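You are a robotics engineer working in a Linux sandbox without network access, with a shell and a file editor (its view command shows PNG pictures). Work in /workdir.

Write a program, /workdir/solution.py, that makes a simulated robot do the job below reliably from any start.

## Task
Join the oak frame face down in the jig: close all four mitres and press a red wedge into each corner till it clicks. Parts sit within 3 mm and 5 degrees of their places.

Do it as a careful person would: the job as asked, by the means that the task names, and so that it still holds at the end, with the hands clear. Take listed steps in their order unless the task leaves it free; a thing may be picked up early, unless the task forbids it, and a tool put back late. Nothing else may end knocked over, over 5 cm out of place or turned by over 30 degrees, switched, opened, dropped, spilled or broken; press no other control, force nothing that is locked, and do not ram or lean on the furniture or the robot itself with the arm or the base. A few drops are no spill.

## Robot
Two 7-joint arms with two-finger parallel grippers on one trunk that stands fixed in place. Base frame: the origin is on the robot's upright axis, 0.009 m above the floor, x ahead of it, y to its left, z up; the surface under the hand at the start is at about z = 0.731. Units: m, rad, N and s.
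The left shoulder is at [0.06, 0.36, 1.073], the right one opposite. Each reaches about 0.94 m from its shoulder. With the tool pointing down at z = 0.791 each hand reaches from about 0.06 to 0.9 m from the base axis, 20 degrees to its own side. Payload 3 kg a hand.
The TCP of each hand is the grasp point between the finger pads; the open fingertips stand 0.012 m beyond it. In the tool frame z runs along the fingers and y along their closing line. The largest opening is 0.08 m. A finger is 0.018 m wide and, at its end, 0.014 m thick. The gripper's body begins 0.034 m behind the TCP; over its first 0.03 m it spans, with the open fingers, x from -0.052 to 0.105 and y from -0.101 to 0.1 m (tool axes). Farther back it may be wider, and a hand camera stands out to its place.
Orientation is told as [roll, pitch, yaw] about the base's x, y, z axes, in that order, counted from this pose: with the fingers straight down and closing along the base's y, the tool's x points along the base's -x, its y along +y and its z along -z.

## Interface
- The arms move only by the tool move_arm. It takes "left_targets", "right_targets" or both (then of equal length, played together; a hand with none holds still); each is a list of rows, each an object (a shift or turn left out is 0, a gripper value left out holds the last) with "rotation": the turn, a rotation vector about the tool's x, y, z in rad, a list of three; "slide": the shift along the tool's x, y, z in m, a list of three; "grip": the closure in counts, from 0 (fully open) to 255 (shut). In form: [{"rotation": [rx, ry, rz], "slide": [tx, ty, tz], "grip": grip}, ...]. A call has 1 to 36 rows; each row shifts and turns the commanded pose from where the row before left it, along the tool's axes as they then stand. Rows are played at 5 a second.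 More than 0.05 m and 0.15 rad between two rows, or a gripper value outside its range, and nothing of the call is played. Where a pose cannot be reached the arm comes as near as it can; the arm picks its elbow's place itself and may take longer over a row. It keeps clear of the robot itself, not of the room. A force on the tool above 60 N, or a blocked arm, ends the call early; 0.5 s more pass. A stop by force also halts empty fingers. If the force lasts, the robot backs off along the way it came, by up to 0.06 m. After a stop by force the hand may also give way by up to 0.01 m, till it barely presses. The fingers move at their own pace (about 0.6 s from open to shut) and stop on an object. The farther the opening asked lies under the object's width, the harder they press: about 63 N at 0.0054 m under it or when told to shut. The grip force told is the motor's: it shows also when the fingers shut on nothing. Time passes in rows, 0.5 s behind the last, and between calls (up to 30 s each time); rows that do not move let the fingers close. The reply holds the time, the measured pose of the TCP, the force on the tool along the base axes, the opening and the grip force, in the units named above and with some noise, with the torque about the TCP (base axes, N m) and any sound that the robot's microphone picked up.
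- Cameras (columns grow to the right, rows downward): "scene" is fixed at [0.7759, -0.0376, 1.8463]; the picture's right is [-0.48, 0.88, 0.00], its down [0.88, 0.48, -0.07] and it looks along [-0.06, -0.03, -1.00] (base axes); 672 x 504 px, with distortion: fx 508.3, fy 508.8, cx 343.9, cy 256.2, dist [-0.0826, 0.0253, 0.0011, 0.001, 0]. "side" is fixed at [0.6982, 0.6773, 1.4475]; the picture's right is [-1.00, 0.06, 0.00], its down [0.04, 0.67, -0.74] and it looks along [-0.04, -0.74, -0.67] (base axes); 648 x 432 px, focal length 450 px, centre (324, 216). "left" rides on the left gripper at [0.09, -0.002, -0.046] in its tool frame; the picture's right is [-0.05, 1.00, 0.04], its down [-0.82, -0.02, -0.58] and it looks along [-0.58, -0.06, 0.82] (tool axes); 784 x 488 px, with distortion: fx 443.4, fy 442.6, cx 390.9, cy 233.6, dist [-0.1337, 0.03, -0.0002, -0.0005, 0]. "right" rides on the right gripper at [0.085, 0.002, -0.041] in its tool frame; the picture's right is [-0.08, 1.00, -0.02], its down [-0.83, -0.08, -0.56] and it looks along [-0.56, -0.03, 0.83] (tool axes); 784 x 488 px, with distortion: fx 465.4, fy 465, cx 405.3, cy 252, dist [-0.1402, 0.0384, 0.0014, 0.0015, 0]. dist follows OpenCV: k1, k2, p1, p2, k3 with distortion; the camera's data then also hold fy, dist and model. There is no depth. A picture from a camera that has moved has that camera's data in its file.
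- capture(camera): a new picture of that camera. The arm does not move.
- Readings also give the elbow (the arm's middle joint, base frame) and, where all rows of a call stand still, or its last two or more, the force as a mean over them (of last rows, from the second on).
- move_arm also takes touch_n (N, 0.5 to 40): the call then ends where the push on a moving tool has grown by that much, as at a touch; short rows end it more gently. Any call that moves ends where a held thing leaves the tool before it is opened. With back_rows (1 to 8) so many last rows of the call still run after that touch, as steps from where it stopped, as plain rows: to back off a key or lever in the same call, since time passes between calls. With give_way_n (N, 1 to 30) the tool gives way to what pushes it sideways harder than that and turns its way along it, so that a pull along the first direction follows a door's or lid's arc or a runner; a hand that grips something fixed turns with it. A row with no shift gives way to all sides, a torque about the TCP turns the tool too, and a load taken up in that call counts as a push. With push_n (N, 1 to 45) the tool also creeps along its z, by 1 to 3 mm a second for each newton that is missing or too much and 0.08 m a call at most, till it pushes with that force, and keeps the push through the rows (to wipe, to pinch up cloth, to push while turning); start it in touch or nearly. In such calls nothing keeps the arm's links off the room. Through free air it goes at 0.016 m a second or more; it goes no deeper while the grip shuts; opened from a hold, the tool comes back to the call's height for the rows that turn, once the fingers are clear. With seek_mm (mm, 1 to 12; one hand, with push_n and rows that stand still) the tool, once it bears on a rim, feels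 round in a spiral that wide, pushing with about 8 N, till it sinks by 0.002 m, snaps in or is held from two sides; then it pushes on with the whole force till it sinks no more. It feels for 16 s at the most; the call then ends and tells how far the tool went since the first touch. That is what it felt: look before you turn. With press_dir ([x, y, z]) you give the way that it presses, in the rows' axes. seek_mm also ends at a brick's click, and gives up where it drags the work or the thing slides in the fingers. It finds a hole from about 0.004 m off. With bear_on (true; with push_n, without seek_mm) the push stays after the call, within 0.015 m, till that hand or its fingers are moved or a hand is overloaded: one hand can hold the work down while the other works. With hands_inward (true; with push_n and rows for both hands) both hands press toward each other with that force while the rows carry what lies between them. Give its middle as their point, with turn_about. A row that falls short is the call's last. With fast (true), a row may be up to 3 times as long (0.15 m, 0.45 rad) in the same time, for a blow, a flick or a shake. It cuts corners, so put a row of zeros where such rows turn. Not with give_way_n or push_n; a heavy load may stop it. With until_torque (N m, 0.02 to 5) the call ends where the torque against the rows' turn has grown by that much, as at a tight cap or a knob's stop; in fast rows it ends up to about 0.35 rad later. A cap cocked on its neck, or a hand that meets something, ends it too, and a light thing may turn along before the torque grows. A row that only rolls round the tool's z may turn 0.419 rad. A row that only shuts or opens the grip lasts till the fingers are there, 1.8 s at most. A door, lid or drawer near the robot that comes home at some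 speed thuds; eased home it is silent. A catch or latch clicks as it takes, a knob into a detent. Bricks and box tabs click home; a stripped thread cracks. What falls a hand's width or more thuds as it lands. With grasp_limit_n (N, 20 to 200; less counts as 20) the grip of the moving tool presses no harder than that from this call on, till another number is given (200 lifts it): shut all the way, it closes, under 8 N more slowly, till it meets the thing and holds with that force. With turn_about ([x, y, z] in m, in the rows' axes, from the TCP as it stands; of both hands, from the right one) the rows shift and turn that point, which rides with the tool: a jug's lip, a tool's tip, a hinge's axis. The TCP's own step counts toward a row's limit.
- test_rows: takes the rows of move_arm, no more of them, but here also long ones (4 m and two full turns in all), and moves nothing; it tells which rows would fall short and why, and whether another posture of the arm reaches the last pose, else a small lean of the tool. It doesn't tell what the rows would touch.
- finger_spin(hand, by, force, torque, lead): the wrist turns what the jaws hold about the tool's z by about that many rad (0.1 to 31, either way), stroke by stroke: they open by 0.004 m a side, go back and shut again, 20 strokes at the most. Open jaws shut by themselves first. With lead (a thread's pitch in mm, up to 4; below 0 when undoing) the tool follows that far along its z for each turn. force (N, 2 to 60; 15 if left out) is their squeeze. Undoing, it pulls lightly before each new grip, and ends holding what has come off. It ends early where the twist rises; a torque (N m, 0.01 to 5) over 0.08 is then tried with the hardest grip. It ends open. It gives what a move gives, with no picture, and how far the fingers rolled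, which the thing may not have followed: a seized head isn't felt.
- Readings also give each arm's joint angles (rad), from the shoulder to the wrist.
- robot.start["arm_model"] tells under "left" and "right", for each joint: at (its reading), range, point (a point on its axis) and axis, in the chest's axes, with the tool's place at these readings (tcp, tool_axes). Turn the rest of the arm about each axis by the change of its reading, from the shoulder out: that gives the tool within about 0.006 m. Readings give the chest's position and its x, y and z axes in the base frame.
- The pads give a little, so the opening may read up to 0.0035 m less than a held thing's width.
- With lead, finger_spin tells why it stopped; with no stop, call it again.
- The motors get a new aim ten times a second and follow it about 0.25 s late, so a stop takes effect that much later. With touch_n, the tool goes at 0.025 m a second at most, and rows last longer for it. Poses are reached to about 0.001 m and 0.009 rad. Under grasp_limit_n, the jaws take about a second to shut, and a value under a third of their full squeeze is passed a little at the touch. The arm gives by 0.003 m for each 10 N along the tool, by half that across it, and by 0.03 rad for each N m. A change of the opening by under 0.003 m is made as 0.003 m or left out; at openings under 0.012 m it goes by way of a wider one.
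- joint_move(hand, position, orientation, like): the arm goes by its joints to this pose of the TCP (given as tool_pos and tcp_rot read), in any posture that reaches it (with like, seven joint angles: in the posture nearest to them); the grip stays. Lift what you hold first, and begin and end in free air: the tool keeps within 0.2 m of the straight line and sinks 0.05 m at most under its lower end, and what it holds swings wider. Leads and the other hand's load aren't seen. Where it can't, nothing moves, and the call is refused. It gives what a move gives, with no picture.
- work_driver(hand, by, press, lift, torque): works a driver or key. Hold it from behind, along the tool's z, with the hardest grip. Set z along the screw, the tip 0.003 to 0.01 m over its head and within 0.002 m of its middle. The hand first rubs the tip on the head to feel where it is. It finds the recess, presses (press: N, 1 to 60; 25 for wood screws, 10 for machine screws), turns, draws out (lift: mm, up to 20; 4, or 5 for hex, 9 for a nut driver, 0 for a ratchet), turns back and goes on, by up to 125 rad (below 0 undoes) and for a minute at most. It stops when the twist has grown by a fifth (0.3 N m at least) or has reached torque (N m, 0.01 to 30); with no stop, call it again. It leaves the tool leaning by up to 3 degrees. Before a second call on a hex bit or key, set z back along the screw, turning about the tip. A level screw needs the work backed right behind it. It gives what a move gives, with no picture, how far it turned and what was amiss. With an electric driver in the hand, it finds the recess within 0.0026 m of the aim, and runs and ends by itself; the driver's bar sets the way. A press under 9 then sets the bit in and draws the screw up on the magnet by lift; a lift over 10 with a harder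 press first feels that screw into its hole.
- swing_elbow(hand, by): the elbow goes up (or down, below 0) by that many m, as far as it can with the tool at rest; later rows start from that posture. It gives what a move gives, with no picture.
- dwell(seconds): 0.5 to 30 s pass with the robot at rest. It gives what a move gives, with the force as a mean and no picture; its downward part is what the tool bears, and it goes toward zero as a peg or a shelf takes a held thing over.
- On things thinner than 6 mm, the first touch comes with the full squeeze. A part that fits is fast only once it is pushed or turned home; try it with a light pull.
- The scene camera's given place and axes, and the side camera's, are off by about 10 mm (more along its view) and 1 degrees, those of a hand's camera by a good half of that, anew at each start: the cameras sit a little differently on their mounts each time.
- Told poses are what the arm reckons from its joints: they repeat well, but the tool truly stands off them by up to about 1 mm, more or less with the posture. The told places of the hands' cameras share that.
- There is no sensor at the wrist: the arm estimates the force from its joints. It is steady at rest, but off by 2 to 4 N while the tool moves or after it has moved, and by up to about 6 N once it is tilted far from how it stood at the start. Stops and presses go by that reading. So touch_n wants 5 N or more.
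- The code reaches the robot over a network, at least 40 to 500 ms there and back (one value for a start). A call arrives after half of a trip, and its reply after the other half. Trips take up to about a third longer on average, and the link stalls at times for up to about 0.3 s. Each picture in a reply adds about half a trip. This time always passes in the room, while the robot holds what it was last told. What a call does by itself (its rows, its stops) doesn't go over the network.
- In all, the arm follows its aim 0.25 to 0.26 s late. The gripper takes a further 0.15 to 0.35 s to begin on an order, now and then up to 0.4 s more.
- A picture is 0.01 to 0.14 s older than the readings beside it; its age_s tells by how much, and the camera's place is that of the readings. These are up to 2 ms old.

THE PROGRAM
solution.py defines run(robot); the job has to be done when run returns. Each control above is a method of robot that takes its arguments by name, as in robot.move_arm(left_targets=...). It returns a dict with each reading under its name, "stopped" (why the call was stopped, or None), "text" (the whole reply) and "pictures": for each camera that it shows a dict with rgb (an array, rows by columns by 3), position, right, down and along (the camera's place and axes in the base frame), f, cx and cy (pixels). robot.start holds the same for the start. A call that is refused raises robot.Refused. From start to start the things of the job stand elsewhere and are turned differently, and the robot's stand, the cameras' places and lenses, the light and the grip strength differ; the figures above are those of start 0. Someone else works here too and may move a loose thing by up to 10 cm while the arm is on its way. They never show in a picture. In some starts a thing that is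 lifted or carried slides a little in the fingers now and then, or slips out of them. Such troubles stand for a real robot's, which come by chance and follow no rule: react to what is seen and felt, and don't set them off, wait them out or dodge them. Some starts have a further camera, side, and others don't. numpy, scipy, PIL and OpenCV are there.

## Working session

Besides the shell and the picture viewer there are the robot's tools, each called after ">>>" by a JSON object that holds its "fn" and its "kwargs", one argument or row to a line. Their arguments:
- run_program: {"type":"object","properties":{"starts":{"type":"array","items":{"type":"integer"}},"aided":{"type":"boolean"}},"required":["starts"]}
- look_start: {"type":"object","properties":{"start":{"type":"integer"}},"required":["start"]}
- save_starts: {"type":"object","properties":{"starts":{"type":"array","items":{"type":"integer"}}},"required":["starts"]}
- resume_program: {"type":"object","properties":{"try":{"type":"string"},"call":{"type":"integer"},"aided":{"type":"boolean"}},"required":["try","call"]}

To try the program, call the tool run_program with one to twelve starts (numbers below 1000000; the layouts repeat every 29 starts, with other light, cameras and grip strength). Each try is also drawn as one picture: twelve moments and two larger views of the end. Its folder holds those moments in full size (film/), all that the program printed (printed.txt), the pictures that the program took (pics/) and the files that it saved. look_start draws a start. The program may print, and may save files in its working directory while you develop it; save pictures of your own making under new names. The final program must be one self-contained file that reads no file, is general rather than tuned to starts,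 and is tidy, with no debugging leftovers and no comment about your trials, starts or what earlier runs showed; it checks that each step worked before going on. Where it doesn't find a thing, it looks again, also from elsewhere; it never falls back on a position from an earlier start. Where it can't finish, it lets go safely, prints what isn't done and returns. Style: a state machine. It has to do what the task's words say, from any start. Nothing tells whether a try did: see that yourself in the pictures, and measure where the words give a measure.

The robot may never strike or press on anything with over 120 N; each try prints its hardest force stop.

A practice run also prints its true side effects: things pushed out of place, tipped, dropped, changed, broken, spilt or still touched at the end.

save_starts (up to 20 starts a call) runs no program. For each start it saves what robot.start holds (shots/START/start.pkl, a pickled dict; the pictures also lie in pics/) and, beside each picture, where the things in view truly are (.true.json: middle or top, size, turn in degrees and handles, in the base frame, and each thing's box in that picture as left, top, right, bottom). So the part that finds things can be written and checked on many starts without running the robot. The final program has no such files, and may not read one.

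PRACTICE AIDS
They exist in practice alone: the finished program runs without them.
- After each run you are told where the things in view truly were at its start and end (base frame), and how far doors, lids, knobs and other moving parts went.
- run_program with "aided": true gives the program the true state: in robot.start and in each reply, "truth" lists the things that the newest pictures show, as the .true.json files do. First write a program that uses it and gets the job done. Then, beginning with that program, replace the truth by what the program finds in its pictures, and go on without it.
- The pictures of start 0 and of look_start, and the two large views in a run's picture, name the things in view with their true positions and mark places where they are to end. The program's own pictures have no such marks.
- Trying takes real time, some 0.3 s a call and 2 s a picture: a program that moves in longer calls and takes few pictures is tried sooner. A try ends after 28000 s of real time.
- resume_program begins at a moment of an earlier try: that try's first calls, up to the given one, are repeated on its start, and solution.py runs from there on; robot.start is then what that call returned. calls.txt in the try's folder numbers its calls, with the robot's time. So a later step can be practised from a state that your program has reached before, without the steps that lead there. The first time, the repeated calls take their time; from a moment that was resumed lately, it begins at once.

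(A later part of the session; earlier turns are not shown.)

```bash
cd /workdir && sed -n 1,420p src/60_job.py
```

```text
# ---------------------------------------------------------------- the job

ROUGH_TABLE = 0.74
HEADROOM = 0.062
HOVER = 0.055
MOST_SETBACKS, MOST_SEARCHES, MOST_STEPS = 16, 4, 70
CALIBRATION_VIEWS = [(-2.3, 0, 0.2), (-1.6, 0.3, 0.3), (-0.8, 0.6, 0.28), (-0.8, 0, 0.19), (0, 0.3, 0.34),
                     (0.8, 0.6, 0.19), (0.8, 0, 0.28), (1.6, 0.4, 0.3), (2.3, 0, 0.2)]  # roll, tilt, distance
PRESSES = (15, 24, 31, 37, 42, 47, 52, 56, 59)
LOOKOUTS = [(0.04, 0.28), (0.18, 0.32), (-0.14, 0.32), (-0.16, 0.05), (0.16, 0.05), (0.04, 0.45)]  # from the jig


class Job:
    """The state machine. A state is a method that does one step, checks it and returns the next state."""

    def __init__(self, robot):
        self.robot = robot
        self.arms = [Arm(robot, "left"), Arm(robot, "right")]
        self.table = ROUGH_TABLE
        self.bench = self.rough_jig = self.focus = None
        self.place = self.mouth = self.carry = self.push = None
        self.holding = False
        self.setbacks = self.searches = self.steps = 0

    def run(self):
        state = self.find_jig
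        while state:
            log("==", state.__name__)  # DEV
            try:
                state = state()
            except (Setback, self.robot.Refused, ValueError, IndexError, cv2.error) as trouble:
                print(f"{state.__name__}: {trouble}")
                log("!!", trouble if isinstance(trouble, Setback) else __import__("traceback").format_exc())  # DEV
                self.setbacks += 1
                state = None if state == self.leave else self.recover if self.setbacks < MOST_SETBACKS else self.leave
        undone = self.undone()
        print("Not done: " + "; ".join(undone) if undone else "The frame is joined and all four wedges are home.")

    def undone(self):
        if not self.bench:
            return ["the jig was not found, so nothing was joined"]
        return [f"the {place.shape.name} at {place.middle[:2]} mm in the jig"
                for place in self.bench.seats + self.bench.pockets if not place.home]

    # ---- moving and looking

    def go(self, arm, goal):
        """Bring a hand to a pose or above it, with the other arm out of the way."""
        for other in self.arms:
            if other is not arm:
                self.cross(other, other.rest)
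        self.cross(arm, goal)

    def cross(self, arm, goal):
        """Travel just high enough for the hand and its load to clear what lies on the table."""
        points = hand_points(OPEN, 0)
        if self.holding and arm is self.carry.arm:
            points = np.vstack([points, self.carry.part.at(self.carry.grip.inverse()).corners])
        lowest = min((points @ pose.R[2]).min() for pose in [arm.aim, *arm.path(goal, 0.05, 0.2)])
        level = self.table + HEADROOM - lowest
        if arm.aim.p[2] < level - 2 * MM and not arm.move(arm.aim.moved(Z * (level - arm.aim.p[2]))):
            raise arm.halt()
        arm.travel(goal.moved(Z * max(0, level - goal.p[2])))

    def look_at(self, target, distance, base=0.0, along=None, arms=None):
        """Pictures of a target from above: one, or two from places a base apart. None if no hand gets there."""
        def awkwardness(choice):
            arm, pose = choice
            camera = pose.R @ arm.mount.R
            askew = 0 if along is None else 1 - abs(camera[:, 0] @ along)
            roll = abs(arm.posture(pose)[2] - arm.posture(arm.aim)[2])
            return 2 * np.arccos(-camera[2, 2]) + 2 * askew + 0.15 * roll + norm(pose.p - arm.aim.p)

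        choices = [(arm, arm.viewpoint(target, distance, yaw, tilt)) for arm in arms or self.arms
                   for yaw in np.arange(16) * np.pi / 8 for tilt in (-0.1, 0.2, 0.5, 0.8)]
        for arm, pose in sorted(choices, key=awkwardness):
            step = pose.R @ arm.mount.R @ [0.45, 0.22, 0] * base
            poses = [pose.moved(step), pose.moved(-step)] if base else [pose]
            if all(arm.slack(pose) > 0.012 and pose.p[2] > self.table + HEADROOM + TIP for pose in poses):
                return [self.look_from(arm, pose) for pose in poses]
        return []

    def look_from(self, arm, pose):
        self.go(arm, pose)
        view = arm.look()
        if self.bench:
            self.bench.ground.add(view)
        return view

    def lower(self, arm, *poses):
        """Come down through poses, the last part of the way by touch. Gives how far above the last one it ended."""
        if not arm.move(Pose([*poses[0].p[:2], poses[-1].p[2] + 0.026], poses[0].R)):
            raise arm.halt()
        arm.move(*poses, step=2.5 * MM, touch_n=8)
        log("   lowered", (arm.tool.p - poses[-1].p) * 1000, np.degrees(rotvec(arm.tool.R @ poses[-1].R.T)))  # DEV
        return arm.tool.p[2] - poses[-1].p[2]

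    def take_hold(self, carry, tool):
        """Shut the fingers on a part, for which they were to be at a tool pose."""
        arm, closing = carry.arm, carry.grip.R[:, 1]
        shortfall = carry.grip.R @ (tool.local(arm.tool.p) * (X + Z))
        carry.grip = carry.grip.moved(shortfall, np.cross(closing, nearest_axis(closing)))
        arm.grip(0)
        if not -4.5 * MM < arm.gap - carry.width < 1.5 * MM:
            arm.grip(max(carry.gaps[0], arm.gap + 5 * MM))
            arm.move(arm.aim @ Pose(-Z * 0.03), step=0.01)
            raise Setback(f"the fingers missed the {carry.part.shape.name}")
        self.carry, self.holding = carry, True

    def ease_out(self):
        arm = self.carry.arm
        arm.move(arm.aim.moved(Z * 0.024), step=2.5 * MM, touch_n=15)

    def let_go(self):
        arm = self.carry.arm
        arm.grip(self.carry.gaps[1])
        self.holding = False
        arm.move(arm.aim.moved(Z * 0.03), step=0.01)

    def point_at(self, part, *points):
        """Bring shut fingertips above the first of some points on a part. Gives the arm and its pose for each."""
        touch = self.bench.plan_touch(part, *points)
        if not touch:
            raise Setback(f"no hand can press on the {part.shape.name}")
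        arm, poses = touch
        if arm.aim.differs(poses[0], 0.06, 0.2):
            self.go(arm, poses[0])
        arm.move(poses[0].moved(Z * 0.022), gap=0, rest=2)
        return arm, *poses

    def press(self, part, point, forces):
        """Press on a part with one force after another, easing off any pull to the side. True if it clicked."""
        arm, pose = self.point_at(part, point)
        clicks, idle = arm.clicks, arm.force
        arm.move(pose.moved(-Z * 0.012), step=2 * MM, touch_n=8)
        for force in forces:
            deeper = arm.aim.moved((arm.force - idle - Z * force) * GIVE)
            if arm.clicks > clicks or not arm.move(deeper, step=1.5 * MM, rest=2):
                break
            log("   press", force, (arm.tool.p - pose.p) * 1000, arm.force - idle, arm.clicks - clicks)  # DEV
        arm.move(arm.tool, pose.moved(Z * 0.03), step=0.008)
        return arm.clicks > clicks

    def stands_proud(self, pocket):
        """Feel, lightly, whether the wedge in a pocket rests on its catch, a little above the wood beside it."""
        bench = self.bench
        mouth = pocket.pose(bench.jig).p
        wall = min((seat.part.place(RABBET_WALL) for seat in bench.next_to(pocket)), key=bench.distance)
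        arm, on_wood, on_wedge = self.point_at(pocket.part, mouth + unit(wall - mouth) * 0.032, mouth)
        clicks = arm.clicks
        arm.move(on_wood.moved(-Z * 0.012), step=2 * MM, touch_n=8)
        arm.move(arm.tool.moved(-Z * 2 * MM), rest=2)
        wood = arm.tool.p[2]
        arm.move(on_wood.moved(Z * 0.016), on_wedge.moved(Z * 0.016), step=0.01, rest=1)
        arm.move(Pose([*on_wedge.p[:2], wood - 1.3 * MM], on_wedge.R), step=1.5 * MM, rest=2, touch_n=10)
        height = arm.tool.p[2] - wood
        log("   proud %.1f wood %.1f" % (height * 1000, (wood - on_wood.p[2]) * 1000))  # DEV
        arm.move(on_wedge.moved(Z * 0.03), step=0.01)
        pocket.home = arm.clicks > clicks
        return height > 0.5 * MM

    def nudge(self, arm, start, end):
        """Push with the shut fingertips from one pose to another, stopping at anything that resists."""
        self.go(arm, start)
        arm.grip(0)
        if self.lower(arm, start) < 2 * MM:
            arm.move(end, step=2.5 * MM, touch_n=9)
            log("   nudged", (arm.tool.p - end.p) * 1000, (end.p - start.p) * 1000)  # DEV
        back = arm.aim.moved(unit(start.p - end.p) * 3 * MM)
        arm.move(back, back.moved(Z * 0.04), step=0.01)

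    # ---- measuring

    def seek_wedge(self, spot):
        """Look from close by for a wedge at a spot."""
        views = self.look_at(spot, 0.17, 0.08) or self.look_at(spot, 0.26, 0.1)
        if views and (wedge := find_wedge(views, spot, self.bench.jig.scale)):
            self.bench.adopt(wedge)

    def seek_side(self, bar):
        """Look from close by for a side along a bar, and for wedges that stick in it."""
        views = self.look_at(bar.p, 0.27, 0.1, bar.R[:, 0]) or self.look_at(bar.p, 0.35, 0.1, bar.R[:, 0])
        side = views and find_side(views, bar, self.table, self.bench.jig.scale)
        log("   seek", side and (desc(side), evidence(side)))  # DEV
        if side and np.mean([view.shows(view.project(side.edges)) for view in views]) > 0.7:
            for part in (side, *wedges_in(side)):
                self.bench.adopt(part)

    def scan(self, view):
        """Follow up whatever in a view may be a missing part; after fruitless searches, fainter signs too."""
        bench = self.bench
        for bar in oak_bars(view, self.table + 0.018, bench.others(bench.jig), least=0.5 - 0.09 * self.searches):
            if bench.missing(LONG, SHORT):
                side = find_side([view], bar, self.table, bench.jig.scale)
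                log("   bar %.2f" % bar.score, bar.p * 1000, side and (desc(side), evidence(side)))  # DEV
                self.seek_side(side.pose if side else bar)
        for blob in red_blobs(view, self.table + 0.015):
            ray = view.hit(middle_of(blob), self.table + np.linspace(0, 0.05, 12)[:, None])
            if bench.missing(WEDGE) and all(norm(ray - wedge.pose.p).min() > 0.01 for wedge in bench.wedges()):
                self.seek_wedge(ray[4])

    def measure_jig(self, arms=None):
        """Fit the jig anew and see which of its seats have a side in them, apart from those that a wedge locks."""
        bench = self.bench
        views = self.look_at(bench.jig.pose.p, 0.32, 0.13, bench.jig.pose.R[:, 0], arms)
        if not views:
            raise Setback("no hand can look at the jig")
        jig = fit(bench.jig, views, spread(2, 2, 0.05, 1), bench.others(bench.jig))
        log("   jig", desc(jig), terr(jig))  # DEV
        if jig.support < 0.35:
            jig = find_jig(views, self.table, MM)
        if jig is None:
            self.rough_jig = None
            raise Setback("the jig is not where it was")
        bench.move_jig(jig)
        for seat in itertools.filterfalse(bench.locked, bench.seats):
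            self.measure_seat(seat)

    def measure_seat(self, seat):
        """See in the jig's latest views whether a side is home in a seat, or nearly so."""
        bench, views = self.bench, self.bench.jig.views
        due = Thing(seat.shape, seat.pose(bench.jig), bench.jig.scale)
        side = fit(due, views, spread(0.7, 0.3, 0.01, 0.4), bench.others(seat.part), search=False)
        askew = fit(due, views, spread(2, 4, 1.5, 1), bench.others(seat.part))
        gain = askew.support - side.support  # DEV
        side = askew if askew.support > side.support + 0.14 else side
        there, offsets = is_oak(side), side.corners - due.corners
        if there:  # DEV
            log("   seat", desc(side.at(due.pose.inverse() @ side.pose)), norm(offsets).max() * 1000, gain)  # DEV
        seat.home = there and norm(offsets).max() < 1.8 * MM
        near = there and norm(offsets).max() < 0.012 and (offsets @ due.pose.R[:, 1]).min() > -3 * MM
        seat.part = due if seat.home else side if near and seat.tries < 2 else None
        if seat.part:
            bench.loose = [part for part in bench.loose if not overlap(part, side)]
        for pocket in () if seat.part else bench.next_to(seat):
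            pocket.part = None

    def measure_pocket(self, arm):
        """Fit the mouth of the pocket that is to be filled, from close by."""
        due = Thing(POCKET, self.place.pose(self.bench.jig), self.bench.jig.scale)
        views = self.look_at(due.pose.p, 0.16, 0.08, arms=[arm])
        self.mouth = fit(due, views, spread(0.8, 0.5, 0.01, 0.5)) if views else due
        log("   pocket", desc(self.mouth.at(due.pose.inverse() @ self.mouth.pose)))  # DEV
        if self.mouth.support < 0.35:
            raise Setback("the pocket is not where it should be")

    def update_grip(self, view):
        """See whether the load has slid in the fingers, and allow for it."""
        carry = self.carry
        held, view = carry.part.at(carry.grip.inverse()), view.within(carry.arm.tool)
        seen = fit(held, [view], spread(3, 2, 3, 0.3) * [1, 0.1, 1, 0.1, 1, 1, 0])
        slid = held.at(held.pose.moved((seen.pose.p - held.pose.p) * (X + Z), rotvec(seen.pose.R @ held.pose.R.T) * Y))
        log("   held %.2f" % seen.support, (seen.pose.p - held.pose.p) * 1000, np.degrees(rotvec(seen.pose.R @ held.pose.R.T)), terr(held.at(carry.arm.tool @ held.pose), carry.arm.tool.R))  # DEV
        if seen.support > 0.3 and norm(slid.corners - held.corners).max() > 1.2 * MM:
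            carry.grip = slid.pose.inverse()
            log("   SLID")  # DEV

    # ---- states

    def find_jig(self):
        """Find the jig roughly: with the fixed cameras, else with those on the hands."""
        for arm in self.arms:
            self.cross(arm, arm.rest)
        fixed = (View(self.robot.capture(camera=name)["pictures"][name])
                 for name in ("scene", "side") if name in self.robot.start["pictures"])
        moving = (view for x, y in itertools.product((0.7, 0.55), (0, 0.2, -0.2))
                  for view in self.look_at(np.array([x, y, self.table]), 0.42, along=Y))
        for view in itertools.chain(fixed, moving) if self.setbacks % 2 == 0 else moving:
            if jig := find_jig([view], self.table, 1.5 * MM):
                self.rough_jig, self.focus = jig.pose, jig.pose.p
                return self.fit_jig if self.bench else self.calibrate
        raise Setback("the jig is not in sight")

    def calibrate(self):
        """Settle how the cameras sit on the hands, and the table's height."""
        views, heights = [], []
        for arm in self.arms:
            middle = np.append(self.focus[:2] + (-0.15 - 0.02 * (self.setbacks % 3), 0.1 * arm.side), self.table)
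            yaw = heading(middle - arm.shoulder) - arm.side * np.pi / 4
            poses = [arm.viewpoint(middle, distance, yaw + roll, tilt) for roll, tilt, distance in CALIBRATION_VIEWS]
            own = [self.look_from(arm, pose) for pose in poses if arm.slack(pose) > 0]
            arm.wood, arm.brown = table_colour(own)
            arm.correction, height = calibrate(own, middle)
            views += own
            heights.append(height)
        self.table = np.mean(heights)
        self.bench = Bench(self.arms, Ground(self.table))
        for view in views:
            self.bench.ground.add(view)
        return self.fit_jig

    def fit_jig(self):
        """Measure the jig's place and size from close by."""
        views = self.look_at(np.append(self.rough_jig.p[:2], self.table), 0.35, 0.13, self.rough_jig.R[:, 0])
        jig = views and find_jig(views, self.table, MM)
        if not jig:
            self.rough_jig = None
            raise Setback("the jig is not where it seemed to be")
        log("   jig", desc(jig), terr(jig))  # DEV
        self.bench.move_jig(jig)
        return self.survey

    def survey(self):
        """Look over the table, starting where the last trouble was, till every part is accounted for."""
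        bench = self.bench
        drift = turn(Z * 2.4 * self.setbacks) @ X * 0.03
        around = [bench.jig.pose.p + drift + (x, y * side, 0) for x, y in LOOKOUTS for side in (-1, 1)]
        for target in [self.focus] * (self.steps > 0) + around:
            if bench.missing(LONG, SHORT, WEDGE):
                for view in self.look_at(np.append(target[:2], self.table + 7 * MM), 0.4, along=Y):
                    self.scan(view)
        return self.choose

    def choose(self):
        """Decide on the next step. The sides come first. No wedge is pressed till all four rest on their catches,
        because one that is upside down sinks past its catch and only comes out with a side that is still free."""
        bench = self.bench
        self.steps += 1
        if self.steps > MOST_STEPS:
            return self.leave
        for self.place in bench.seats:
            if self.place.part and not self.place.home:
                return self.settle_side
        seats = [seat for seat in bench.seats if not seat.part]
        if not seats and (state := self.choose_way_out()):
            return state
        places = seats or [pocket for pocket in bench.pockets if not pocket.part]
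        if places and self.searches < MOST_SEARCHES:
            if state := self.choose_part(places):
                self.searches = 0
                return state
            self.searches += 1
            bench.loose.clear()
            raise Setback(f"no {places[0].shape.name} is in sight and within reach")
        for self.place in () if seats else sorted(bench.pockets, key=lambda pocket: pocket.tries):
            if self.place.part and not self.place.home and not self.place.upside_down and self.place.tries < 5:
                return self.press_wedge
        return self.check_frame

    def choose_way_out(self):
        """Plan to lift out a side that carries an upside-down wedge with it, and as few others as may be."""
        bench = self.bench
        for seat in sorted(bench.seats, key=lambda seat: sum(bool(pocket.part) for pocket in bench.next_to(seat))):
            pockets = [pocket for pocket in bench.next_to(seat) if pocket.part]
            if any(pocket.upside_down for pocket in pockets) and not bench.locked(seat):
                if carry := bench.plan_aside(seat.part, seat):
                    change = carry.goal @ seat.part.pose.inverse()
                    bench.laid_wedges += [change @ pocket.part.pose for pocket in pockets]
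                    bench.loose.append(seat.part)
                    seat.part, seat.home = None, False
                    self.carry, self.place = carry, None
                    return self.pick
        return None

    def choose_part(self, places):
        """Plan to fill one of the places, the farthest first; failing that, to bring a part into a better position."""
        bench = self.bench
        places.sort(key=lambda place: -bench.distance(place.pose(bench.jig).p))
        parts = sorted(bench.loose,
                       key=lambda part: (norm(part.pose.p - self.focus) > 0.03, bench.distance(part.pose.p)))
        pairs = [(part, place) for place in (places if any(seat.home for seat in bench.seats) else places[:1])
                 for part in parts if part.shape is place.shape and not bench.riders(part)]
        awkward = [rider for part in parts for rider in bench.riders(part)]
        awkward += [part for part in parts if part.shape is places[0].shape and not upright(part)]
        on_jig = [(part, places[0]) for part in bench.riders(bench.jig)]
        for planner, candidates in ((bench.plan_aside, [(part, places[0]) for part in awkward]),
                                    (bench.plan_fit, pairs), (bench.plan_aside, pairs + on_jig)):
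            for part, place in candidates:
                if carry := planner(part, place):
                    self.carry, self.place = carry, place if planner == bench.plan_fit else None
                    return self.sight_place if self.place else self.pick
        for part in dict(pairs + on_jig):
            if not bench.can_lift(part) and (push := bench.plan_shove(part)):
                self.push = push
                bench.loose.remove(part)
                return self.shove
        return None

    def sight_place(self):
        """Measure the place with the hand that is to fill it, so that the hand's own errors cancel."""
        carry, before = self.carry, self.place.pose(self.bench.jig)
        if carry.part.shape is WEDGE:
            self.measure_pocket(carry.arm)
        elif self.bench.jig.views[0].arm is not carry.arm:
            self.measure_jig([carry.arm])
        carry.goal = before.inverse() @ carry.goal
        return self.pick if carry.part in self.bench.loose and not self.place.part else self.choose

    def pick(self):
        bench, carry = self.bench, self.carry
        arm, part = carry.arm, carry.part
        log("   plan", arm.name, desc(part), "grip", carry.grip.p * 1000, np.degrees(yaw_and_lean(carry.grip.R)[1]), np.array(carry.gaps) * 1000, desc(part.at(carry.goal)))  # DEV
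        bench.loose.remove(part)
        self.focus = part.pose.p
        views = part.views
        if not views or views[0].arm is not arm:
            views = self.look_at(part.pose.p, 0.17 + part.half[0], 0.09, part.pose.R[:, 0], [arm]) or views
        self.go(arm, (part.pose @ carry.grip).moved(Z * HOVER))
        arm.grip(carry.gaps[0])
        view = arm.look()
        carry.part = part = fit(part, [*views, view], spread(1, 1.5, 0.1, 0.5, 0.3 * MM / part.half[0]), bench.others())
        log("   hover %.2f" % fit(part, [view], spread(0.3, 0.3, 0.3, 0.3), bench.others(), search=False).support, desc(part), terr(part))  # DEV
        if fit(part, [view], spread(0.3, 0.3, 0.3, 0.3), bench.others(), search=False).support < 0.33:
            raise Setback(f"the {part.shape.name} is not where it was")
        tool = part.pose @ carry.grip
        bench.tried_grips.append(tool)
        if self.lower(arm, tool.moved(unit(Z - tool.R[:, 1] * tool.R[2, 1]) * 0.015), tool) > 1.5 * MM:
            raise Setback(f"the fingers met something beside the {part.shape.name}")
        self.take_hold(carry, tool)
        if carry.onward:
            return self.hand_over
        if self.place is None:
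            return self.lay_aside
        return self.start_wedge if part.shape is WEDGE else self.lay_side

    def bring(self, pose):
        """Carry the load to above a pose and see how it lies in the fingers."""
        carry = self.carry
        self.go(carry.arm, (pose @ carry.grip).moved(Z * 0.045))
        self.focus = pose.p
```

```bash
cd /workdir && sed -n 420,600p src/60_job.py
```

```text
        self.focus = pose.p
        view = carry.arm.look()
        if carry.arm.gap < carry.width - 5 * MM:
            raise Setback(f"the {carry.part.shape.name} slipped from the fingers")
        if carry.part.shape is not WEDGE:
            self.update_grip(view)
        else:  # DEV
            log("   heldw", terr(carry.part.at(carry.arm.tool @ carry.grip.inverse()), carry.arm.tool.R))  # DEV
        return view

    def lay_side(self):
        """Lower a side into its seat, a little outside of it while it passes its neighbours' mitres.
        Then let go, and push it against the jig's bars with the inner finger."""
        bench, carry, seat = self.bench, self.carry, self.place
        goal = seat.pose(bench.jig) @ carry.goal
        way = np.array([(0, -4, 17.5), (0, 0.4, 16), (0, 0.4, 7), (0, 0, 0)]) * MM * bench.jig.scale
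        for shift in (0, 1, -1.5, 2):
            self.bring(goal)
            arm, tool = carry.arm, goal @ carry.grip
            if self.lower(arm, *(tool.moved(goal.R @ (offset + X * shift * MM)) for offset in way)) < 0.012:
                break
        else:
            raise Setback(f"the {seat.shape.name} does not go into its seat")
        arm.grip(min(carry.gaps[1], carry.width + 4 * MM + 0.016 * abs(goal.R[2, 1])))
        self.holding = False
        flat = seat.pose(bench.jig)
        pad = np.sort(flat.local(tool(box((-9 * MM, 9 * MM), (-arm.gap / 2, arm.gap / 2), [TIP])))[:, 1])[2]
        outward = -flat.R[:, 1] * (pad - 11 * MM * bench.jig.scale + 0.5 * MM)
        arm.move(tool, tool.moved(outward), step=2.5 * MM, touch_n=8)
        log("   pushed", (arm.tool.p - tool.p) @ flat.R * 1000, pad * 1000 - 11 * bench.jig.scale + 0.5)  # DEV
        clear = Pose(arm.aim.p + flat.R @ [0, 2.5 * MM, 2 * MM], tool.R)
        arm.move(clear, clear.moved(Z * 0.043), step=0.008, gap=carry.gaps[1])
        seat.tries = 0
        self.measure_jig([arm])
        if not seat.part:
            raise Setback(f"the {seat.shape.name} does not lie true in its seat")
        return self.choose

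    def settle_side(self):
        """Bring home a side that is nearly in its seat: press down its high end, or push it out against the bars."""
        bench, seat, side = self.bench, self.place, self.place.part
        flat = seat.pose(bench.jig)
        ends = side.place(RABBET_WALL - Y * 5 * MM + np.outer((-0.6, 0.6), X) * side.shape.half)
        high = ends[ends[:, 2].argmax()]
        self.focus = side.pose.p
        seat.tries += 1
        if flat.local(high)[2] > side.half[2] + 1.5 * MM:
            self.press(side, high, (15, 15))
        elif push := bench.plan_push(side, -flat.R[:, 1] * (abs(flat.local(side.pose.p)[1]) + 0.7 * MM)):
            self.nudge(*push)
        self.measure_jig()
        return self.survey

    def start_wedge(self):
        """Set a wedge into the mouth of its pocket; if it lands on the rim, feel round for the mouth."""
        carry, arm = self.carry, self.carry.arm
        view = self.bring(self.mouth.pose @ carry.goal)
        mouth = fit(self.mouth, [*self.mouth.views, view], spread(0.5, 0.5, 0.01, 0.3), search=False)
        log("   mouth %.2f" % fit(mouth, [view], spread(0.3, 0.3, 0.1, 0.3), search=False).support, (mouth.pose.p - self.mouth.pose.p) * 1000)  # DEV
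        if fit(mouth, [view], spread(0.3, 0.3, 0.1, 0.3), search=False).support < 0.2:
            raise Setback("the pocket is not where it was")
        tool = mouth.pose @ carry.goal @ carry.grip
        if self.lower(arm, tool) > 1.2 * MM:
            arm.move(rest=3, push_n=8, seek_mm=4, press_dir=(-tool.R[2]).tolist())
            log("   SEEK", (arm.tool.p - tool.p) * 1000)  # DEV
        if arm.tool.p[2] > tool.p[2] + 1.8 * MM:
            raise Setback("the wedge does not go into its pocket")
        self.let_go()
        self.place.part, self.place.tries = carry.part.at(mouth.pose.moved(-Z * carry.part.half[2])), 0
        return self.feel_wedge

    def feel_wedge(self):
        """Check that a started wedge rests on its catch. One that lies deeper is tried at once."""
        return self.choose if self.stands_proud(self.place) or self.place.home else self.press_wedge

    def press_wedge(self):
        """Press a started wedge down with the shut fingertips, harder each time, till it clicks."""
        pocket, wedge = self.place, self.place.part
        self.focus = pocket.pose(self.bench.jig).p
        pocket.home = self.press(wedge, self.focus, PRESSES if pocket.tries else PRESSES[:-2])
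        pocket.tries += 1
        if pocket.home:
            return self.choose
        if not is_red(wedge, self.look_at(self.focus, 0.2, 0.08)):
            pocket.part = None
        elif not self.stands_proud(pocket) and not pocket.home:
            pocket.part = wedge.at(wedge.pose @ FLIP)
            self.bench.laid_wedges.append(pocket.part.pose)
        raise Setback("a wedge did not click")

    def hand_over(self):
        """Pass a side that lay on its edge or face up to the other hand, which takes it by its back."""
        carry, onward = self.carry, self.carry.onward
        giver, taker = carry.arm, onward.arm
        self.ease_out()
        self.bring(carry.goal)
        tool = giver.tool @ carry.grip.inverse() @ onward.grip
        near = tool @ Pose(-Z * 0.03)
        self.cross(taker, near.moved(Y * taker.side * 0.16))
        if not taker.move(near, gap=onward.gaps[0], rest=2) or giver.gap < carry.width - 5 * MM:
            raise Setback("the hands could not meet")
        taker.move(tool, step=2.5 * MM, touch_n=8)
        log("   met", tool.local(taker.tool.p) * 1000)  # DEV
        onward.part = onward.part.at(onward.goal)
        self.take_hold(onward, tool)
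        giver.grip(carry.gaps[1])
        clear = giver.aim @ Pose(-Z * 0.04)
        giver.move(clear, clear.moved(Y * giver.side * 0.16))
        return self.lay_aside

    def lay_aside(self):
        """Ease the load out from where it lies and put it down on the bare table, to be taken up anew."""
        carry = self.carry
        self.ease_out()
        self.bring(carry.goal)
        self.lower(carry.arm, carry.goal @ carry.grip)
        self.let_go()
        if carry.part.shape is WEDGE:
            self.bench.laid_wedges.append(carry.goal)
            self.seek_wedge(carry.goal.p)
        else:
            self.seek_side(carry.goal)
            self.measure_jig()
        return self.survey

    def shove(self):
        """Push a part that cannot be gripped into the open."""
        self.focus = self.push[-1].p
        self.nudge(*self.push)
        self.setbacks += 1
        return self.survey

    def check_frame(self):
        """A last look: four sides in their seats and a wedge in each corner."""
        bench = self.bench
        self.measure_jig()
        for pocket in bench.pockets:
            pocket.home = pocket.home and (is_red(pocket.part, bench.jig.views)
                                           or is_red(pocket.part, self.look_at(pocket.part.pose.p, 0.2, 0.08)))
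        for seat in filter(bench.locked, bench.seats):
            self.measure_seat(seat)
        return self.leave

    def recover(self):
        """Put back what is held, lift the hands, and take stock again."""
        if self.holding:
            carry, self.focus = self.carry, self.carry.arm.tool.p
            carry.arm.grip(0)
            if carry.arm.gap > 4 * MM:
                self.bring(carry.part.pose)
                self.lower(carry.arm, carry.part.pose @ carry.grip)
            carry.gaps = carry.gaps[::-1]
            self.let_go()
        if not (self.rough_jig and self.bench and self.bench.jig):
            return self.find_jig
        self.measure_jig()
        return self.survey

    def leave(self):
        """Set down what is still held and take both hands away."""
        if self.holding:
            arm = self.carry.arm
            arm.move(Pose([*arm.aim.p[:2], self.table + TIP], arm.aim.R), step=3 * MM, touch_n=8)
            self.let_go()
        for arm in sorted(self.arms, key=lambda arm: arm.aim.p[2]):
            self.cross(arm, arm.rest)
        return None


def run(robot):
    Job(robot).run()
```

```bash
cd /workdir && cat src/50_plan.py
```

```text
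# ---------------------------------------------------------------- planning

BOARD = 10 * MM
RABBET_WALL = np.array([0, -3.5, 11]) * MM
# For each quarter turn of a side: the point between the top edges of the faces to be gripped, and their distance.
CRESTS = [(RABBET_WALL, 29 * MM), (-14 * MM * Y, 22 * MM), (-11 * MM * Z, 36 * MM), (7 * MM * Y, 22 * MM)]
FLIP = Pose(R=turn(X * np.pi))
ON_EDGE = [turn(axis * np.pi / 2) for axis in (X, -X, Y, -Y)]
WAYS_UP = [np.eye(3)], ON_EDGE, [FLIP.R]  # how a wedge may lie: upright, a quarter turn from it, a half turn
LOOSE = 12  # the cost of a grip in which a wedge can twist
LEANS = np.radians([0, 10, -10, 20, -20, 28, -28, 36, 39, 42, 48])
FINGERTIPS = box(np.linspace(-9, 9, 13), np.linspace(-14, 14, 15), np.linspace(-8, 12, 21)) * MM


@lru_cache
def hand_points(gap, margin):
    """Points on the gripper's skin in tool axes, the fingers grown sideways by a margin."""
    wide, deep = np.linspace(-1, 1, 9), np.linspace(0, 1, 8)
    finger = np.vstack([box(wide * (9 * MM + margin), gap / 2 + deep * (14.5 * MM + margin), (TIP, 4 * MM, -4 * MM)),
                        box(wide * (11 * MM + margin), gap / 2 + deep * (25 * MM + margin), [-12 * MM])])
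    body = box((-0.026, 0, 0.026), np.linspace(-0.104, 0.104, 21), [-0.032])
    fittings = [box([x], wide * 50, [z]) * MM for x, z in ((-55, -42), (60, -40), (90, -40), (108, -54))]
    return np.vstack([finger, finger * [1, -1, 1], body, *fittings])


def fingertips_at(point, R):
    """The tool pose that has the lowest edge of the shut fingertips at a point."""
    edge = -9 * MM * np.sign(round(R[2, 0], 3))
    return Pose(point - R @ [edge, 0, TIP], R)


def upright(part):
    return part.pose.R[2, 2] >= (0.7 if part.shape is WEDGE else 0.965)


def quarter_turns(side):
    """By how many quarter turns a side is rolled from face down, and by what angle more."""
    roll = np.arctan2(-side.pose.R[2, 1], side.pose.R[2, 2])
    quarters = round(roll / (np.pi / 2))
    return quarters, roll - quarters * np.pi / 2


def side_grips(side):
    """Ways to hold a side from above, as cost, tool pose in its frame and width. Best with an end in sight.
    A side that leans far may be taken askew; the jaws then pull it straight."""
    quarters, excess = quarter_turns(side)
    crest, width = CRESTS[quarters]
    for askew, yaw, lean, shift, depth in itertools.product(
            (0, 0.25 * np.sign(excess)) if abs(excess) > 0.27 else (0,), (0, np.pi),
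            (0, 0.14, -0.14, 0.28, -0.28, 0.43, -0.43), np.array([0, 15, -15, 30, -30, 48, -48]) * MM, (11, 7.5)):
        R = attitude(yaw) @ turn(Y * lean)
        tip = (attitude(yaw)[:, 0] * shift - Z * depth * MM) * side.scale + Z * 9 * MM * abs(np.sin(lean))
        cost = 12 * abs(askew) + 5 * abs(lean) + abs(side.shape.half[0] - 0.075 - shift) / 0.05 + (11 - depth) / 3
        stance = Pose(crest * side.scale, turn(X * (quarters * np.pi / 2 + askew)))
        yield cost, stance @ Pose(tip - TIP * R[:, 2], R), width * side.scale


def can_share(first, second):
    """Whether two grips can hold a side at once: back to back, and farther apart unless the hands face each other."""
    tips, palms = ((first(Z * z) - second(Z * z))[0] * np.sign(first.R[0, 0]) for z in (TIP, -0.05))
    facing = first.R[:, 2] @ second.R[:, 2] < -0.6
    return first.R[0, 0] * second.R[0, 0] < 0 and tips > 0.05 and palms > (0.04 if facing else 0.11)


def wedge_grips(wedge):
    """Ways to hold a wedge by two upright faces, as cost, tool pose in its frame and width. Best by its ends."""
    down = -wedge.pose.R[2]
    for closing in (X, -X, Y, -Y, Z, -Z):
        if abs(closing @ down) > 0.3:
            continue
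        along = unit(down - closing * (closing @ down))
        shifts = (0, 4, -4, 12.5, -12.5) if closing[1] and abs(down[2]) > 0.95 else (0, 4, -4)
        for lean, short, shift in itertools.product(np.radians([0, 10, -10, 20, -20, 28, -28, 38, 46]),
                                                    (-1.3, 0, 1.5, 3.2), shifts):
            if lean and abs(shift) > 4:
                continue
            R = np.column_stack([np.cross(closing, along), closing, along]) @ turn(Y * lean)
            cost = 5 * abs(lean) + (short + 1.3) ** 2 / 6 + abs(shift) / 5 + 1 - abs(closing[0])
            cost += LOOSE * (abs(shift) > 4)
            yield cost, Pose(R @ [shift * MM, 0, -short * MM - TIP], R), 2 * abs(closing) @ wedge.half


def landings(part, pose, tilts=()):
    """Where to let go of a part so that it comes to lie at a pose, as cost and pose. Tilted, it settles by itself."""
    twins = [Pose(R=turn(Z * yaw)) for yaw in ((0, np.pi) if part.shape is WEDGE else (0,))]
    up, ways = pose.R[2].round(), []
    for tilt in (0 * X, *(tilt for tilt in tilts if not tilt @ up)):
        edge = part.half * (np.cross(unit(tilt), up) - up)
        ways += [(8 * np.sqrt(norm(tilt)), pose @ Pose(edge, turn(tilt)) @ Pose(-edge) @ twin) for twin in twins]
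    return ways


class Ground:
    """The table's height and a map of where it is bare; anywhere else a board may lie on it."""

    CELL = 1.5 * MM

    def __init__(self, height):
        self.height = height
        ahead, across = np.arange(0.2, 1.15, self.CELL), np.arange(-0.75, 0.75, self.CELL)
        self.points = lattice(ahead, across, [height + BOARD])[:, :, 0]
        self.votes = np.zeros(self.points.shape[:2])

    def add(self, view):
        colour, seen = view.from_above(self.points)
        wooden = np.sign(cv2.medianBlur(warmth(colour), 5) - view.arm.wood)
        self.votes += seen * wooden / norm(self.points - view.pose.p) ** 4

    def holds(self, points):
        cells = np.round((points[:, :2] - self.points[0, 0, :2]) / self.CELL).astype(int)
        covered = self.votes[tuple(np.clip(cells, 0, np.array(self.votes.shape) - 1).T)] <= 0
        return points[:, 2] < self.height + np.where(covered, BOARD, MM)


@dataclass(eq=False)
class Place:
    """Where a part belongs in the jig, the part that is there, whether it is home, and the tries to settle it."""
    shape: Shape
    middle: tuple
    yaw: float
    part: Thing = None
    home: bool = False
    tries: int = 0

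    @property
    def upside_down(self):
        return self.part.pose.R[2, 2] < 0

    def pose(self, jig):
        return jig.pose @ Pose(np.array(self.middle) * MM * jig.scale, turn(Z * self.yaw))


Hold = namedtuple("Hold", "cost arm grip width play")


@dataclass
class Carry:
    """A plan: an arm takes a part with a grip, its fingers at these gaps before and after, and brings it to a goal.
    A goal in the air comes with the other arm's onward plan."""
    arm: Arm
    part: Thing
    grip: Pose
    width: float
    gaps: tuple
    goal: Pose
    onward: "Carry" = None


class Bench:
    """What is known of the table, the jig and the parts, and the ways in which the arms can get at them."""

    def __init__(self, arms, ground):
        self.arms, self.ground, self.jig = arms, ground, None
        self.seats = [Place(LONG, (0, -67, 11), 0), Place(LONG, (0, 67, 11), np.pi),
                      Place(SHORT, (92, 0, 11), np.pi / 2), Place(SHORT, (-92, 0, 11), -np.pi / 2)]
        self.pockets = [Place(WEDGE, (95 * x, 70 * y, 22), heading([x, -y])) for x in (1, -1) for y in (1, -1)]
        self.loose, self.laid_wedges, self.tried_grips = [], [], []

    def others(self, part=None):
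        seated = [seat.part for seat in self.seats if seat.part]
        return [thing for thing in (self.jig, *self.loose, *seated) if thing is not part]

    def wedges(self):
        started = [pocket.part for pocket in self.pockets if pocket.part]
        return [part for part in self.loose if part.shape is WEDGE] + started

    def move_jig(self, jig):
        """Take a new measurement of the jig; what lies in it goes with it."""
        for place in self.seats + self.pockets:
            place.part = place.part and place.part.at(jig.pose @ self.jig.pose.inverse() @ place.part.pose)
        self.jig = jig

    def pocket_of(self, part):
        """The pocket in a closed mitre that a part has entered, or None."""
        for pocket in self.pockets if part.shape is WEDGE else ():
            mouth = pocket.pose(self.jig).p
            entered = norm((part.pose.p - mouth)[:2]) < 3 * MM and 1.5 * MM < mouth[2] - part.foot < 0.017
            if entered and all(seat.part for seat in self.next_to(pocket)):
                return pocket
        return None

    def next_to(self, place):
        """The two pockets at a seat's ends, or the two seats that meet at a pocket."""
        return [other for other in (self.seats if place in self.pockets else self.pockets)
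                if np.dot(place.middle[:2], other.middle[:2]) > 0]

    def locked(self, seat):
        return any(pocket.home for pocket in self.next_to(seat))

    def distance(self, point):
        return min(norm(point - arm.shoulder) for arm in self.arms)

    def riders(self, thing):
        """The loose parts that lie on a thing."""
        return [part for part in self.loose
                if part.foot > thing.foot + 4 * MM and thing.holds(part.edges - Z * 5 * MM).any()]

    def oriented(self, wedge):
        """A wedge looks the same either way up: take it to lie as it was laid there, or else the handiest way."""
        laid = [pose for pose in self.laid_wedges if norm(pose.p - wedge.pose.p) < 0.02]
        top = laid[-1].R[:, 2] if laid else Z - 0.2 * unit(wedge.pose.p)
        return wedge if wedge.pose.R[:, 2] @ top > 0 else wedge.at(wedge.pose @ FLIP)

    def adopt(self, part):
        """Take note of a part, if it is new: as loose, or as started in a pocket."""
        part = self.oriented(part) if part.shape is WEDGE else part
        if pocket := self.pocket_of(part):
            pocket.part = pocket.part or part
        elif not any(overlap(part, other) for other in self.others(self.jig)):
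            log("   adopt", desc(part), terr(part))  # DEV
            self.loose.append(part)

    def missing(self, *shapes):
        """Whether a part of one of these shapes has still to be found."""
        empty = [place.shape for place in self.seats + self.pockets if not place.part]
        return any(empty.count(shape) > [part.shape for part in self.loose].count(shape) for shape in shapes)

    def free(self, points, part=None):
        return not any(thing.holds(points).any() for thing in (self.ground, *self.others(part)))

    def play(self, part, pose, grip, width):
        """The room that each finger has beside a part at a pose; 0 where the hand does not fit."""
        for play in (5 * MM, 3.2 * MM, 2 * MM):
            points = (pose @ grip)(hand_points(width + 2 * play, play))
            if points[:, 2].min() > part.at(pose).foot + MM and self.free(points, part):
                return play
        return 0

    @staticmethod
    def strain(arm, tool, steepest=1.0):
        """How awkward a tool pose is for an arm; infinite out of reach, or if the tool leans more than that."""
        slack = arm.slack(tool) if -tool.R[2, 2] > np.cos(steepest) else -1
        return max(0, 1 - slack / 0.024) + 2 * max(0, -arm.side * tool.p[1]) if slack > 0 else np.inf

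    def retries(self, tool):
        """How often a grip like this has been tried before."""
        return sum(norm(tool.p - old.p) < 0.01 and abs(tool.R[:, 1] @ old.R[:, 1]) > 0.9 for old in self.tried_grips)

    def holds_on(self, part):
        """The ways to take hold of a part where it lies, the best grips first."""
        grips = wedge_grips(part) if part.shape is WEDGE else side_grips(part)
        for cost, grip, width in sorted(grips, key=lambda grip: grip[0]):
            able = [arm for arm in self.arms if self.strain(arm, part.pose @ grip) < np.inf]
            if able and (play := self.play(part, part.pose, grip, width)):
                yield from (Hold(cost, arm, grip, width, play) for arm in able)

    def can_lift(self, part):
        return any(self.holds_on(part))

    def plan_carry(self, part, holds, goals, steepest=1.0):
        """The easiest way to bring a part to one of the goals, with the tool leaning no more than that; or None."""
        least, plan = np.inf, None
        for cost, arm, grip, width, before in itertools.takewhile(lambda hold: hold.cost < least, holds):
            tool = part.pose @ grip
            cost += 3 * self.retries(tool) + self.strain(arm, tool, steepest) + 7 * MM / before - 1.4
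            for extra, goal in goals if cost < least else ():
                total = cost + extra + self.strain(arm, goal @ grip, steepest)
                after = self.play(part, goal, grip, width) if total < least else 0
                if after and (total := total + 7 * MM / after - 1.4) < least:
                    least, plan = total, Carry(arm, part, grip, width, (width + 2 * before, width + 2 * after), goal)
        return plan

    def plan_fit(self, part, place):
        """A way to bring a part to its place. A wedge is only started in its pocket; a far side may be rolled in."""
        pose = place.pose(self.jig)
        if part.shape is WEDGE:
            started = pose.moved(Z * (part.half[2] - 3.5 * MM))
            firm = itertools.takewhile(lambda hold: hold.cost < LOOSE, self.holds_on(part))
            return self.plan_carry(part, firm, landings(part, started), steepest=0.52)
        if self.free(part.at(pose.moved(Z * 3 * MM)).place(part.shape.points * [0.9, 0.8, 1]), part):
            tilts = [-X * tilt for tilt in (0.06, 0.12, 0.2, 0.28)]
            return self.plan_carry(part, self.holds_on(part), landings(part, pose, tilts))
        return None

    def spare_poses(self, part, count=32):
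        """Poses on the bare table with room round them for a part, those between the arms first."""
        nearest = self.jig.pose.p[0] - 0.3
        spots = box(nearest + np.arange(0.03, 0.4, 0.03), np.arange(-0.39, 0.4, 0.03), [self.ground.height])
        wide = np.maximum(part.half + 0.025, 0.045)
        area = box(np.arange(-wide[0], wide[0], 6 * MM), np.arange(-wide[1], wide[1], 6 * MM), [3 * MM])
        body = box(*[np.linspace(-0.11, 0.11, 15)] * 2, [0.02]) if part.shape is WEDGE else area[:0]
        spots = sorted(spots, key=lambda spot: norm(spot[:2] - (0.5, 0)) + 0.25 * (not self.free(spot + body, part)))
        yaws = np.radians([90, -90, 0, 180, 45, -45, 135, -135])
        poses = (Pose(spot, turn(Z * yaw)) for spot in spots for yaw in yaws)
        roomy = (pose for pose in poses if pose(area)[:, 0].min() > nearest and self.free(pose(area), part))
        return list(itertools.islice(roomy, count))

    def plan_aside(self, part, place):
        """A way to lay a part on the bare table such that it can go on to a place."""
        if part.shape is WEDGE:
            return self.plan_righting(part)
        quarters, _ = quarter_turns(part)
        if quarters and (plan := self.plan_turning(part)):
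            return plan
        holds, R = list(self.holds_on(part)), turn(-X * quarters * np.pi / 2)
        onward = (self.plan_turning,) if quarters else (self.plan_fit, place)
        for spot in self.spare_poses(part) if holds else ():
            pose = spot @ Pose(Z * (abs(R[2]) @ part.half), R)
            plan = self.plan_carry(part, holds, landings(part, pose))
            if plan and (place.shape is not part.shape or self.when_at(part, pose, *onward)):
                return plan
        return None

    def plan_turning(self, side):
        """A way to turn a side face down: one hand holds it out, the other takes it over and lays it aside."""
        goals = [(0.02 * rank, spot.moved(Z * side.half[2])) for rank, spot in enumerate(self.spare_poses(side))]
        seconds = sorted(side_grips(side.at(Pose())), key=lambda grip: grip[0])
        holds = sorted(self.holds_on(side),
                       key=lambda hold: (self.retries(side.pose @ hold.grip), hold.cost + 7 * MM / hold.play))
        for (_, giver, grip, width, play), (_, second, second_width) in itertools.product(holds, seconds):
            taker = next(arm for arm in self.arms if arm is not giver)
            if can_share(grip, second) and (meeting := self.meeting_pose((giver, grip), (taker, second))):
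                takeover = Hold(0, taker, second, second_width, 5 * MM)
                if onward := self.when_at(side, meeting, self.plan_carry, [takeover], goals, 2):
                    return Carry(giver, side, grip, width, (width + 2 * play, width + 0.02), meeting, onward)
        return None

    def meeting_pose(self, *holds):
        """A pose between the arms at which they can hold a part together with these grips; or None."""
        middle = [max(0.5, self.jig.pose.p[0] - 0.16), 0, self.ground.height + 0.17]
        across = unit(sum(-arm.side * grip.R[:, 2] for arm, grip in holds))
        along = unit(X - across * across[0])
        for spin in np.radians([0, 180, 30, -30, 150, -150, 60, -60, 120, -120, 90, -90]):
            pose = Pose(middle, turn(Y * spin) @ [along, across, np.cross(along, across)])
            if all(arm.slack(pose @ grip) > 0.03 and (pose @ grip).R[2, 2] < 0.3 for arm, grip in holds):
                return pose
        return None

    def plan_righting(self, wedge):
        """A way to lay a wedge on the bare table: upright, or else such that it can be tipped nearer to upright.
        One that lies on something else is taken off it in any case."""
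        @lru_cache(None)
        def leads_on(pose, rank):
            return rank == 0 or riding or self.when_at(wedge, pose, plan, rank)

        def plan(wedge, ranks):
            holds = list(self.holds_on(wedge))
            for rank in range(ranks if holds else 0):
                for pose in (pose for pose in poses[rank] if pose.R[2] @ wedge.pose.R[2] > -0.3):
                    on_end = abs(pose.R[2, 0]) > 0.5
                    carry = self.plan_carry(wedge, holds, landings(wedge, pose, () if on_end else tilts))
                    if carry and leads_on(pose, rank):
                        return carry
            return None

        spots = self.spare_poses(wedge, 64)
        poses = [[spot @ Pose(Z * (abs(R[2]) @ wedge.half), R) for spot in spots for R in ways] for ways in WAYS_UP]
        tilts = [axis * tilt for axis in (X, -X, Y, -Y) for tilt in (0.2, 0.4)]
        riding = any(wedge in self.riders(thing) for thing in self.others(wedge))
        return plan(wedge, len(poses))

    @staticmethod
    def when_at(part, pose, question, *details):
        """The answer to a question about a part, were it at another pose."""
        true_pose, part.pose = part.pose, pose
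        answer = question(part, *details)
        part.pose = true_pose
        return answer

    def plan_touch(self, part, *points):
        """An arm and its poses that put the shut fingertips on these points of a part's upper face; or None."""
        arms = sorted(self.arms, key=lambda arm: norm(points[0] - arm.aim.p))
        for lean, arm in itertools.product(LEANS, arms):
            for yaw in yaw_and_lean(arm.aim.R)[0] + np.array(sorted(range(-11, 13), key=abs)) * np.pi / 12:
                poses = [fingertips_at(point, attitude(yaw) @ turn(Y * lean)) for point in points]
                if all(arm.slack(pose) > 4 * MM and self.free(pose(hand_points(0, 2 * MM)) + Z * 2 * MM, part)
                       for pose in poses):
                    return arm, poses
        return None

    def plan_push(self, part, shift, offset=np.zeros(3)):
        """An arm and its two poses that push a part by a shift, or a good stretch of it, with the shut fingertips."""
        way, square = unit(shift), np.radians([0, 180, 90, -90])
        marks = np.linspace(-4 * MM, norm(shift), 3 + int(norm(shift) / 0.008))
        for askew, height, lean, yaw in itertools.product((0, 0.25, -0.25, 0.5, -0.5), (0, 0.4), LEANS, square):
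            R = attitude(heading(way) + yaw + askew) @ turn(Y * lean)
            inside, back = fingertips_at(part.pose.p + offset + Z * height * part.half[2], R), 0.128
            for step in 0.064 / 2 ** np.arange(10):
                back += step if part.holds(inside(FINGERTIPS) - way * back).any() else -step
            for arm in self.arms:
                poses = list(itertools.takewhile(
                    lambda pose: arm.slack(pose, 0.14) > -5 * MM and self.free(pose(hand_points(0, 2 * MM)), part),
                    (inside.moved(way * (mark - back)) for mark in marks)))
                if poses and marks[len(poses) - 1] >= min(marks[-1], 0.012):
                    return arm, poses[0], poses[-1]
        return None

    def plan_shove(self, part):
        """A push that brings a part that cannot be gripped to where it can; or None."""
        turns = np.radians([90, -90, 0, 180, 60, -60, 120, -120, 30, -30, 150, -150])
        for share, bearing, distance in itertools.product((0, 0.5, -0.5), turns, (0.02, 0.04, 0.06, 0.09, 0.12, 0.16)):
            way, across, _ = turn(Z * (heading(part.pose.R[:, 0]) + bearing)).T
            clear = all(self.free(part.edges + Z * 3 * MM + way * far, part)
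                        for far in np.linspace(0.2, 1.2, 12) * distance)
            if clear and self.when_at(part, part.pose.moved(way * 0.8 * distance), self.can_lift):
                if push := self.plan_push(part, way * distance, across * share * np.ptp(part.corners @ across) / 2):
                    return push
        return None
```

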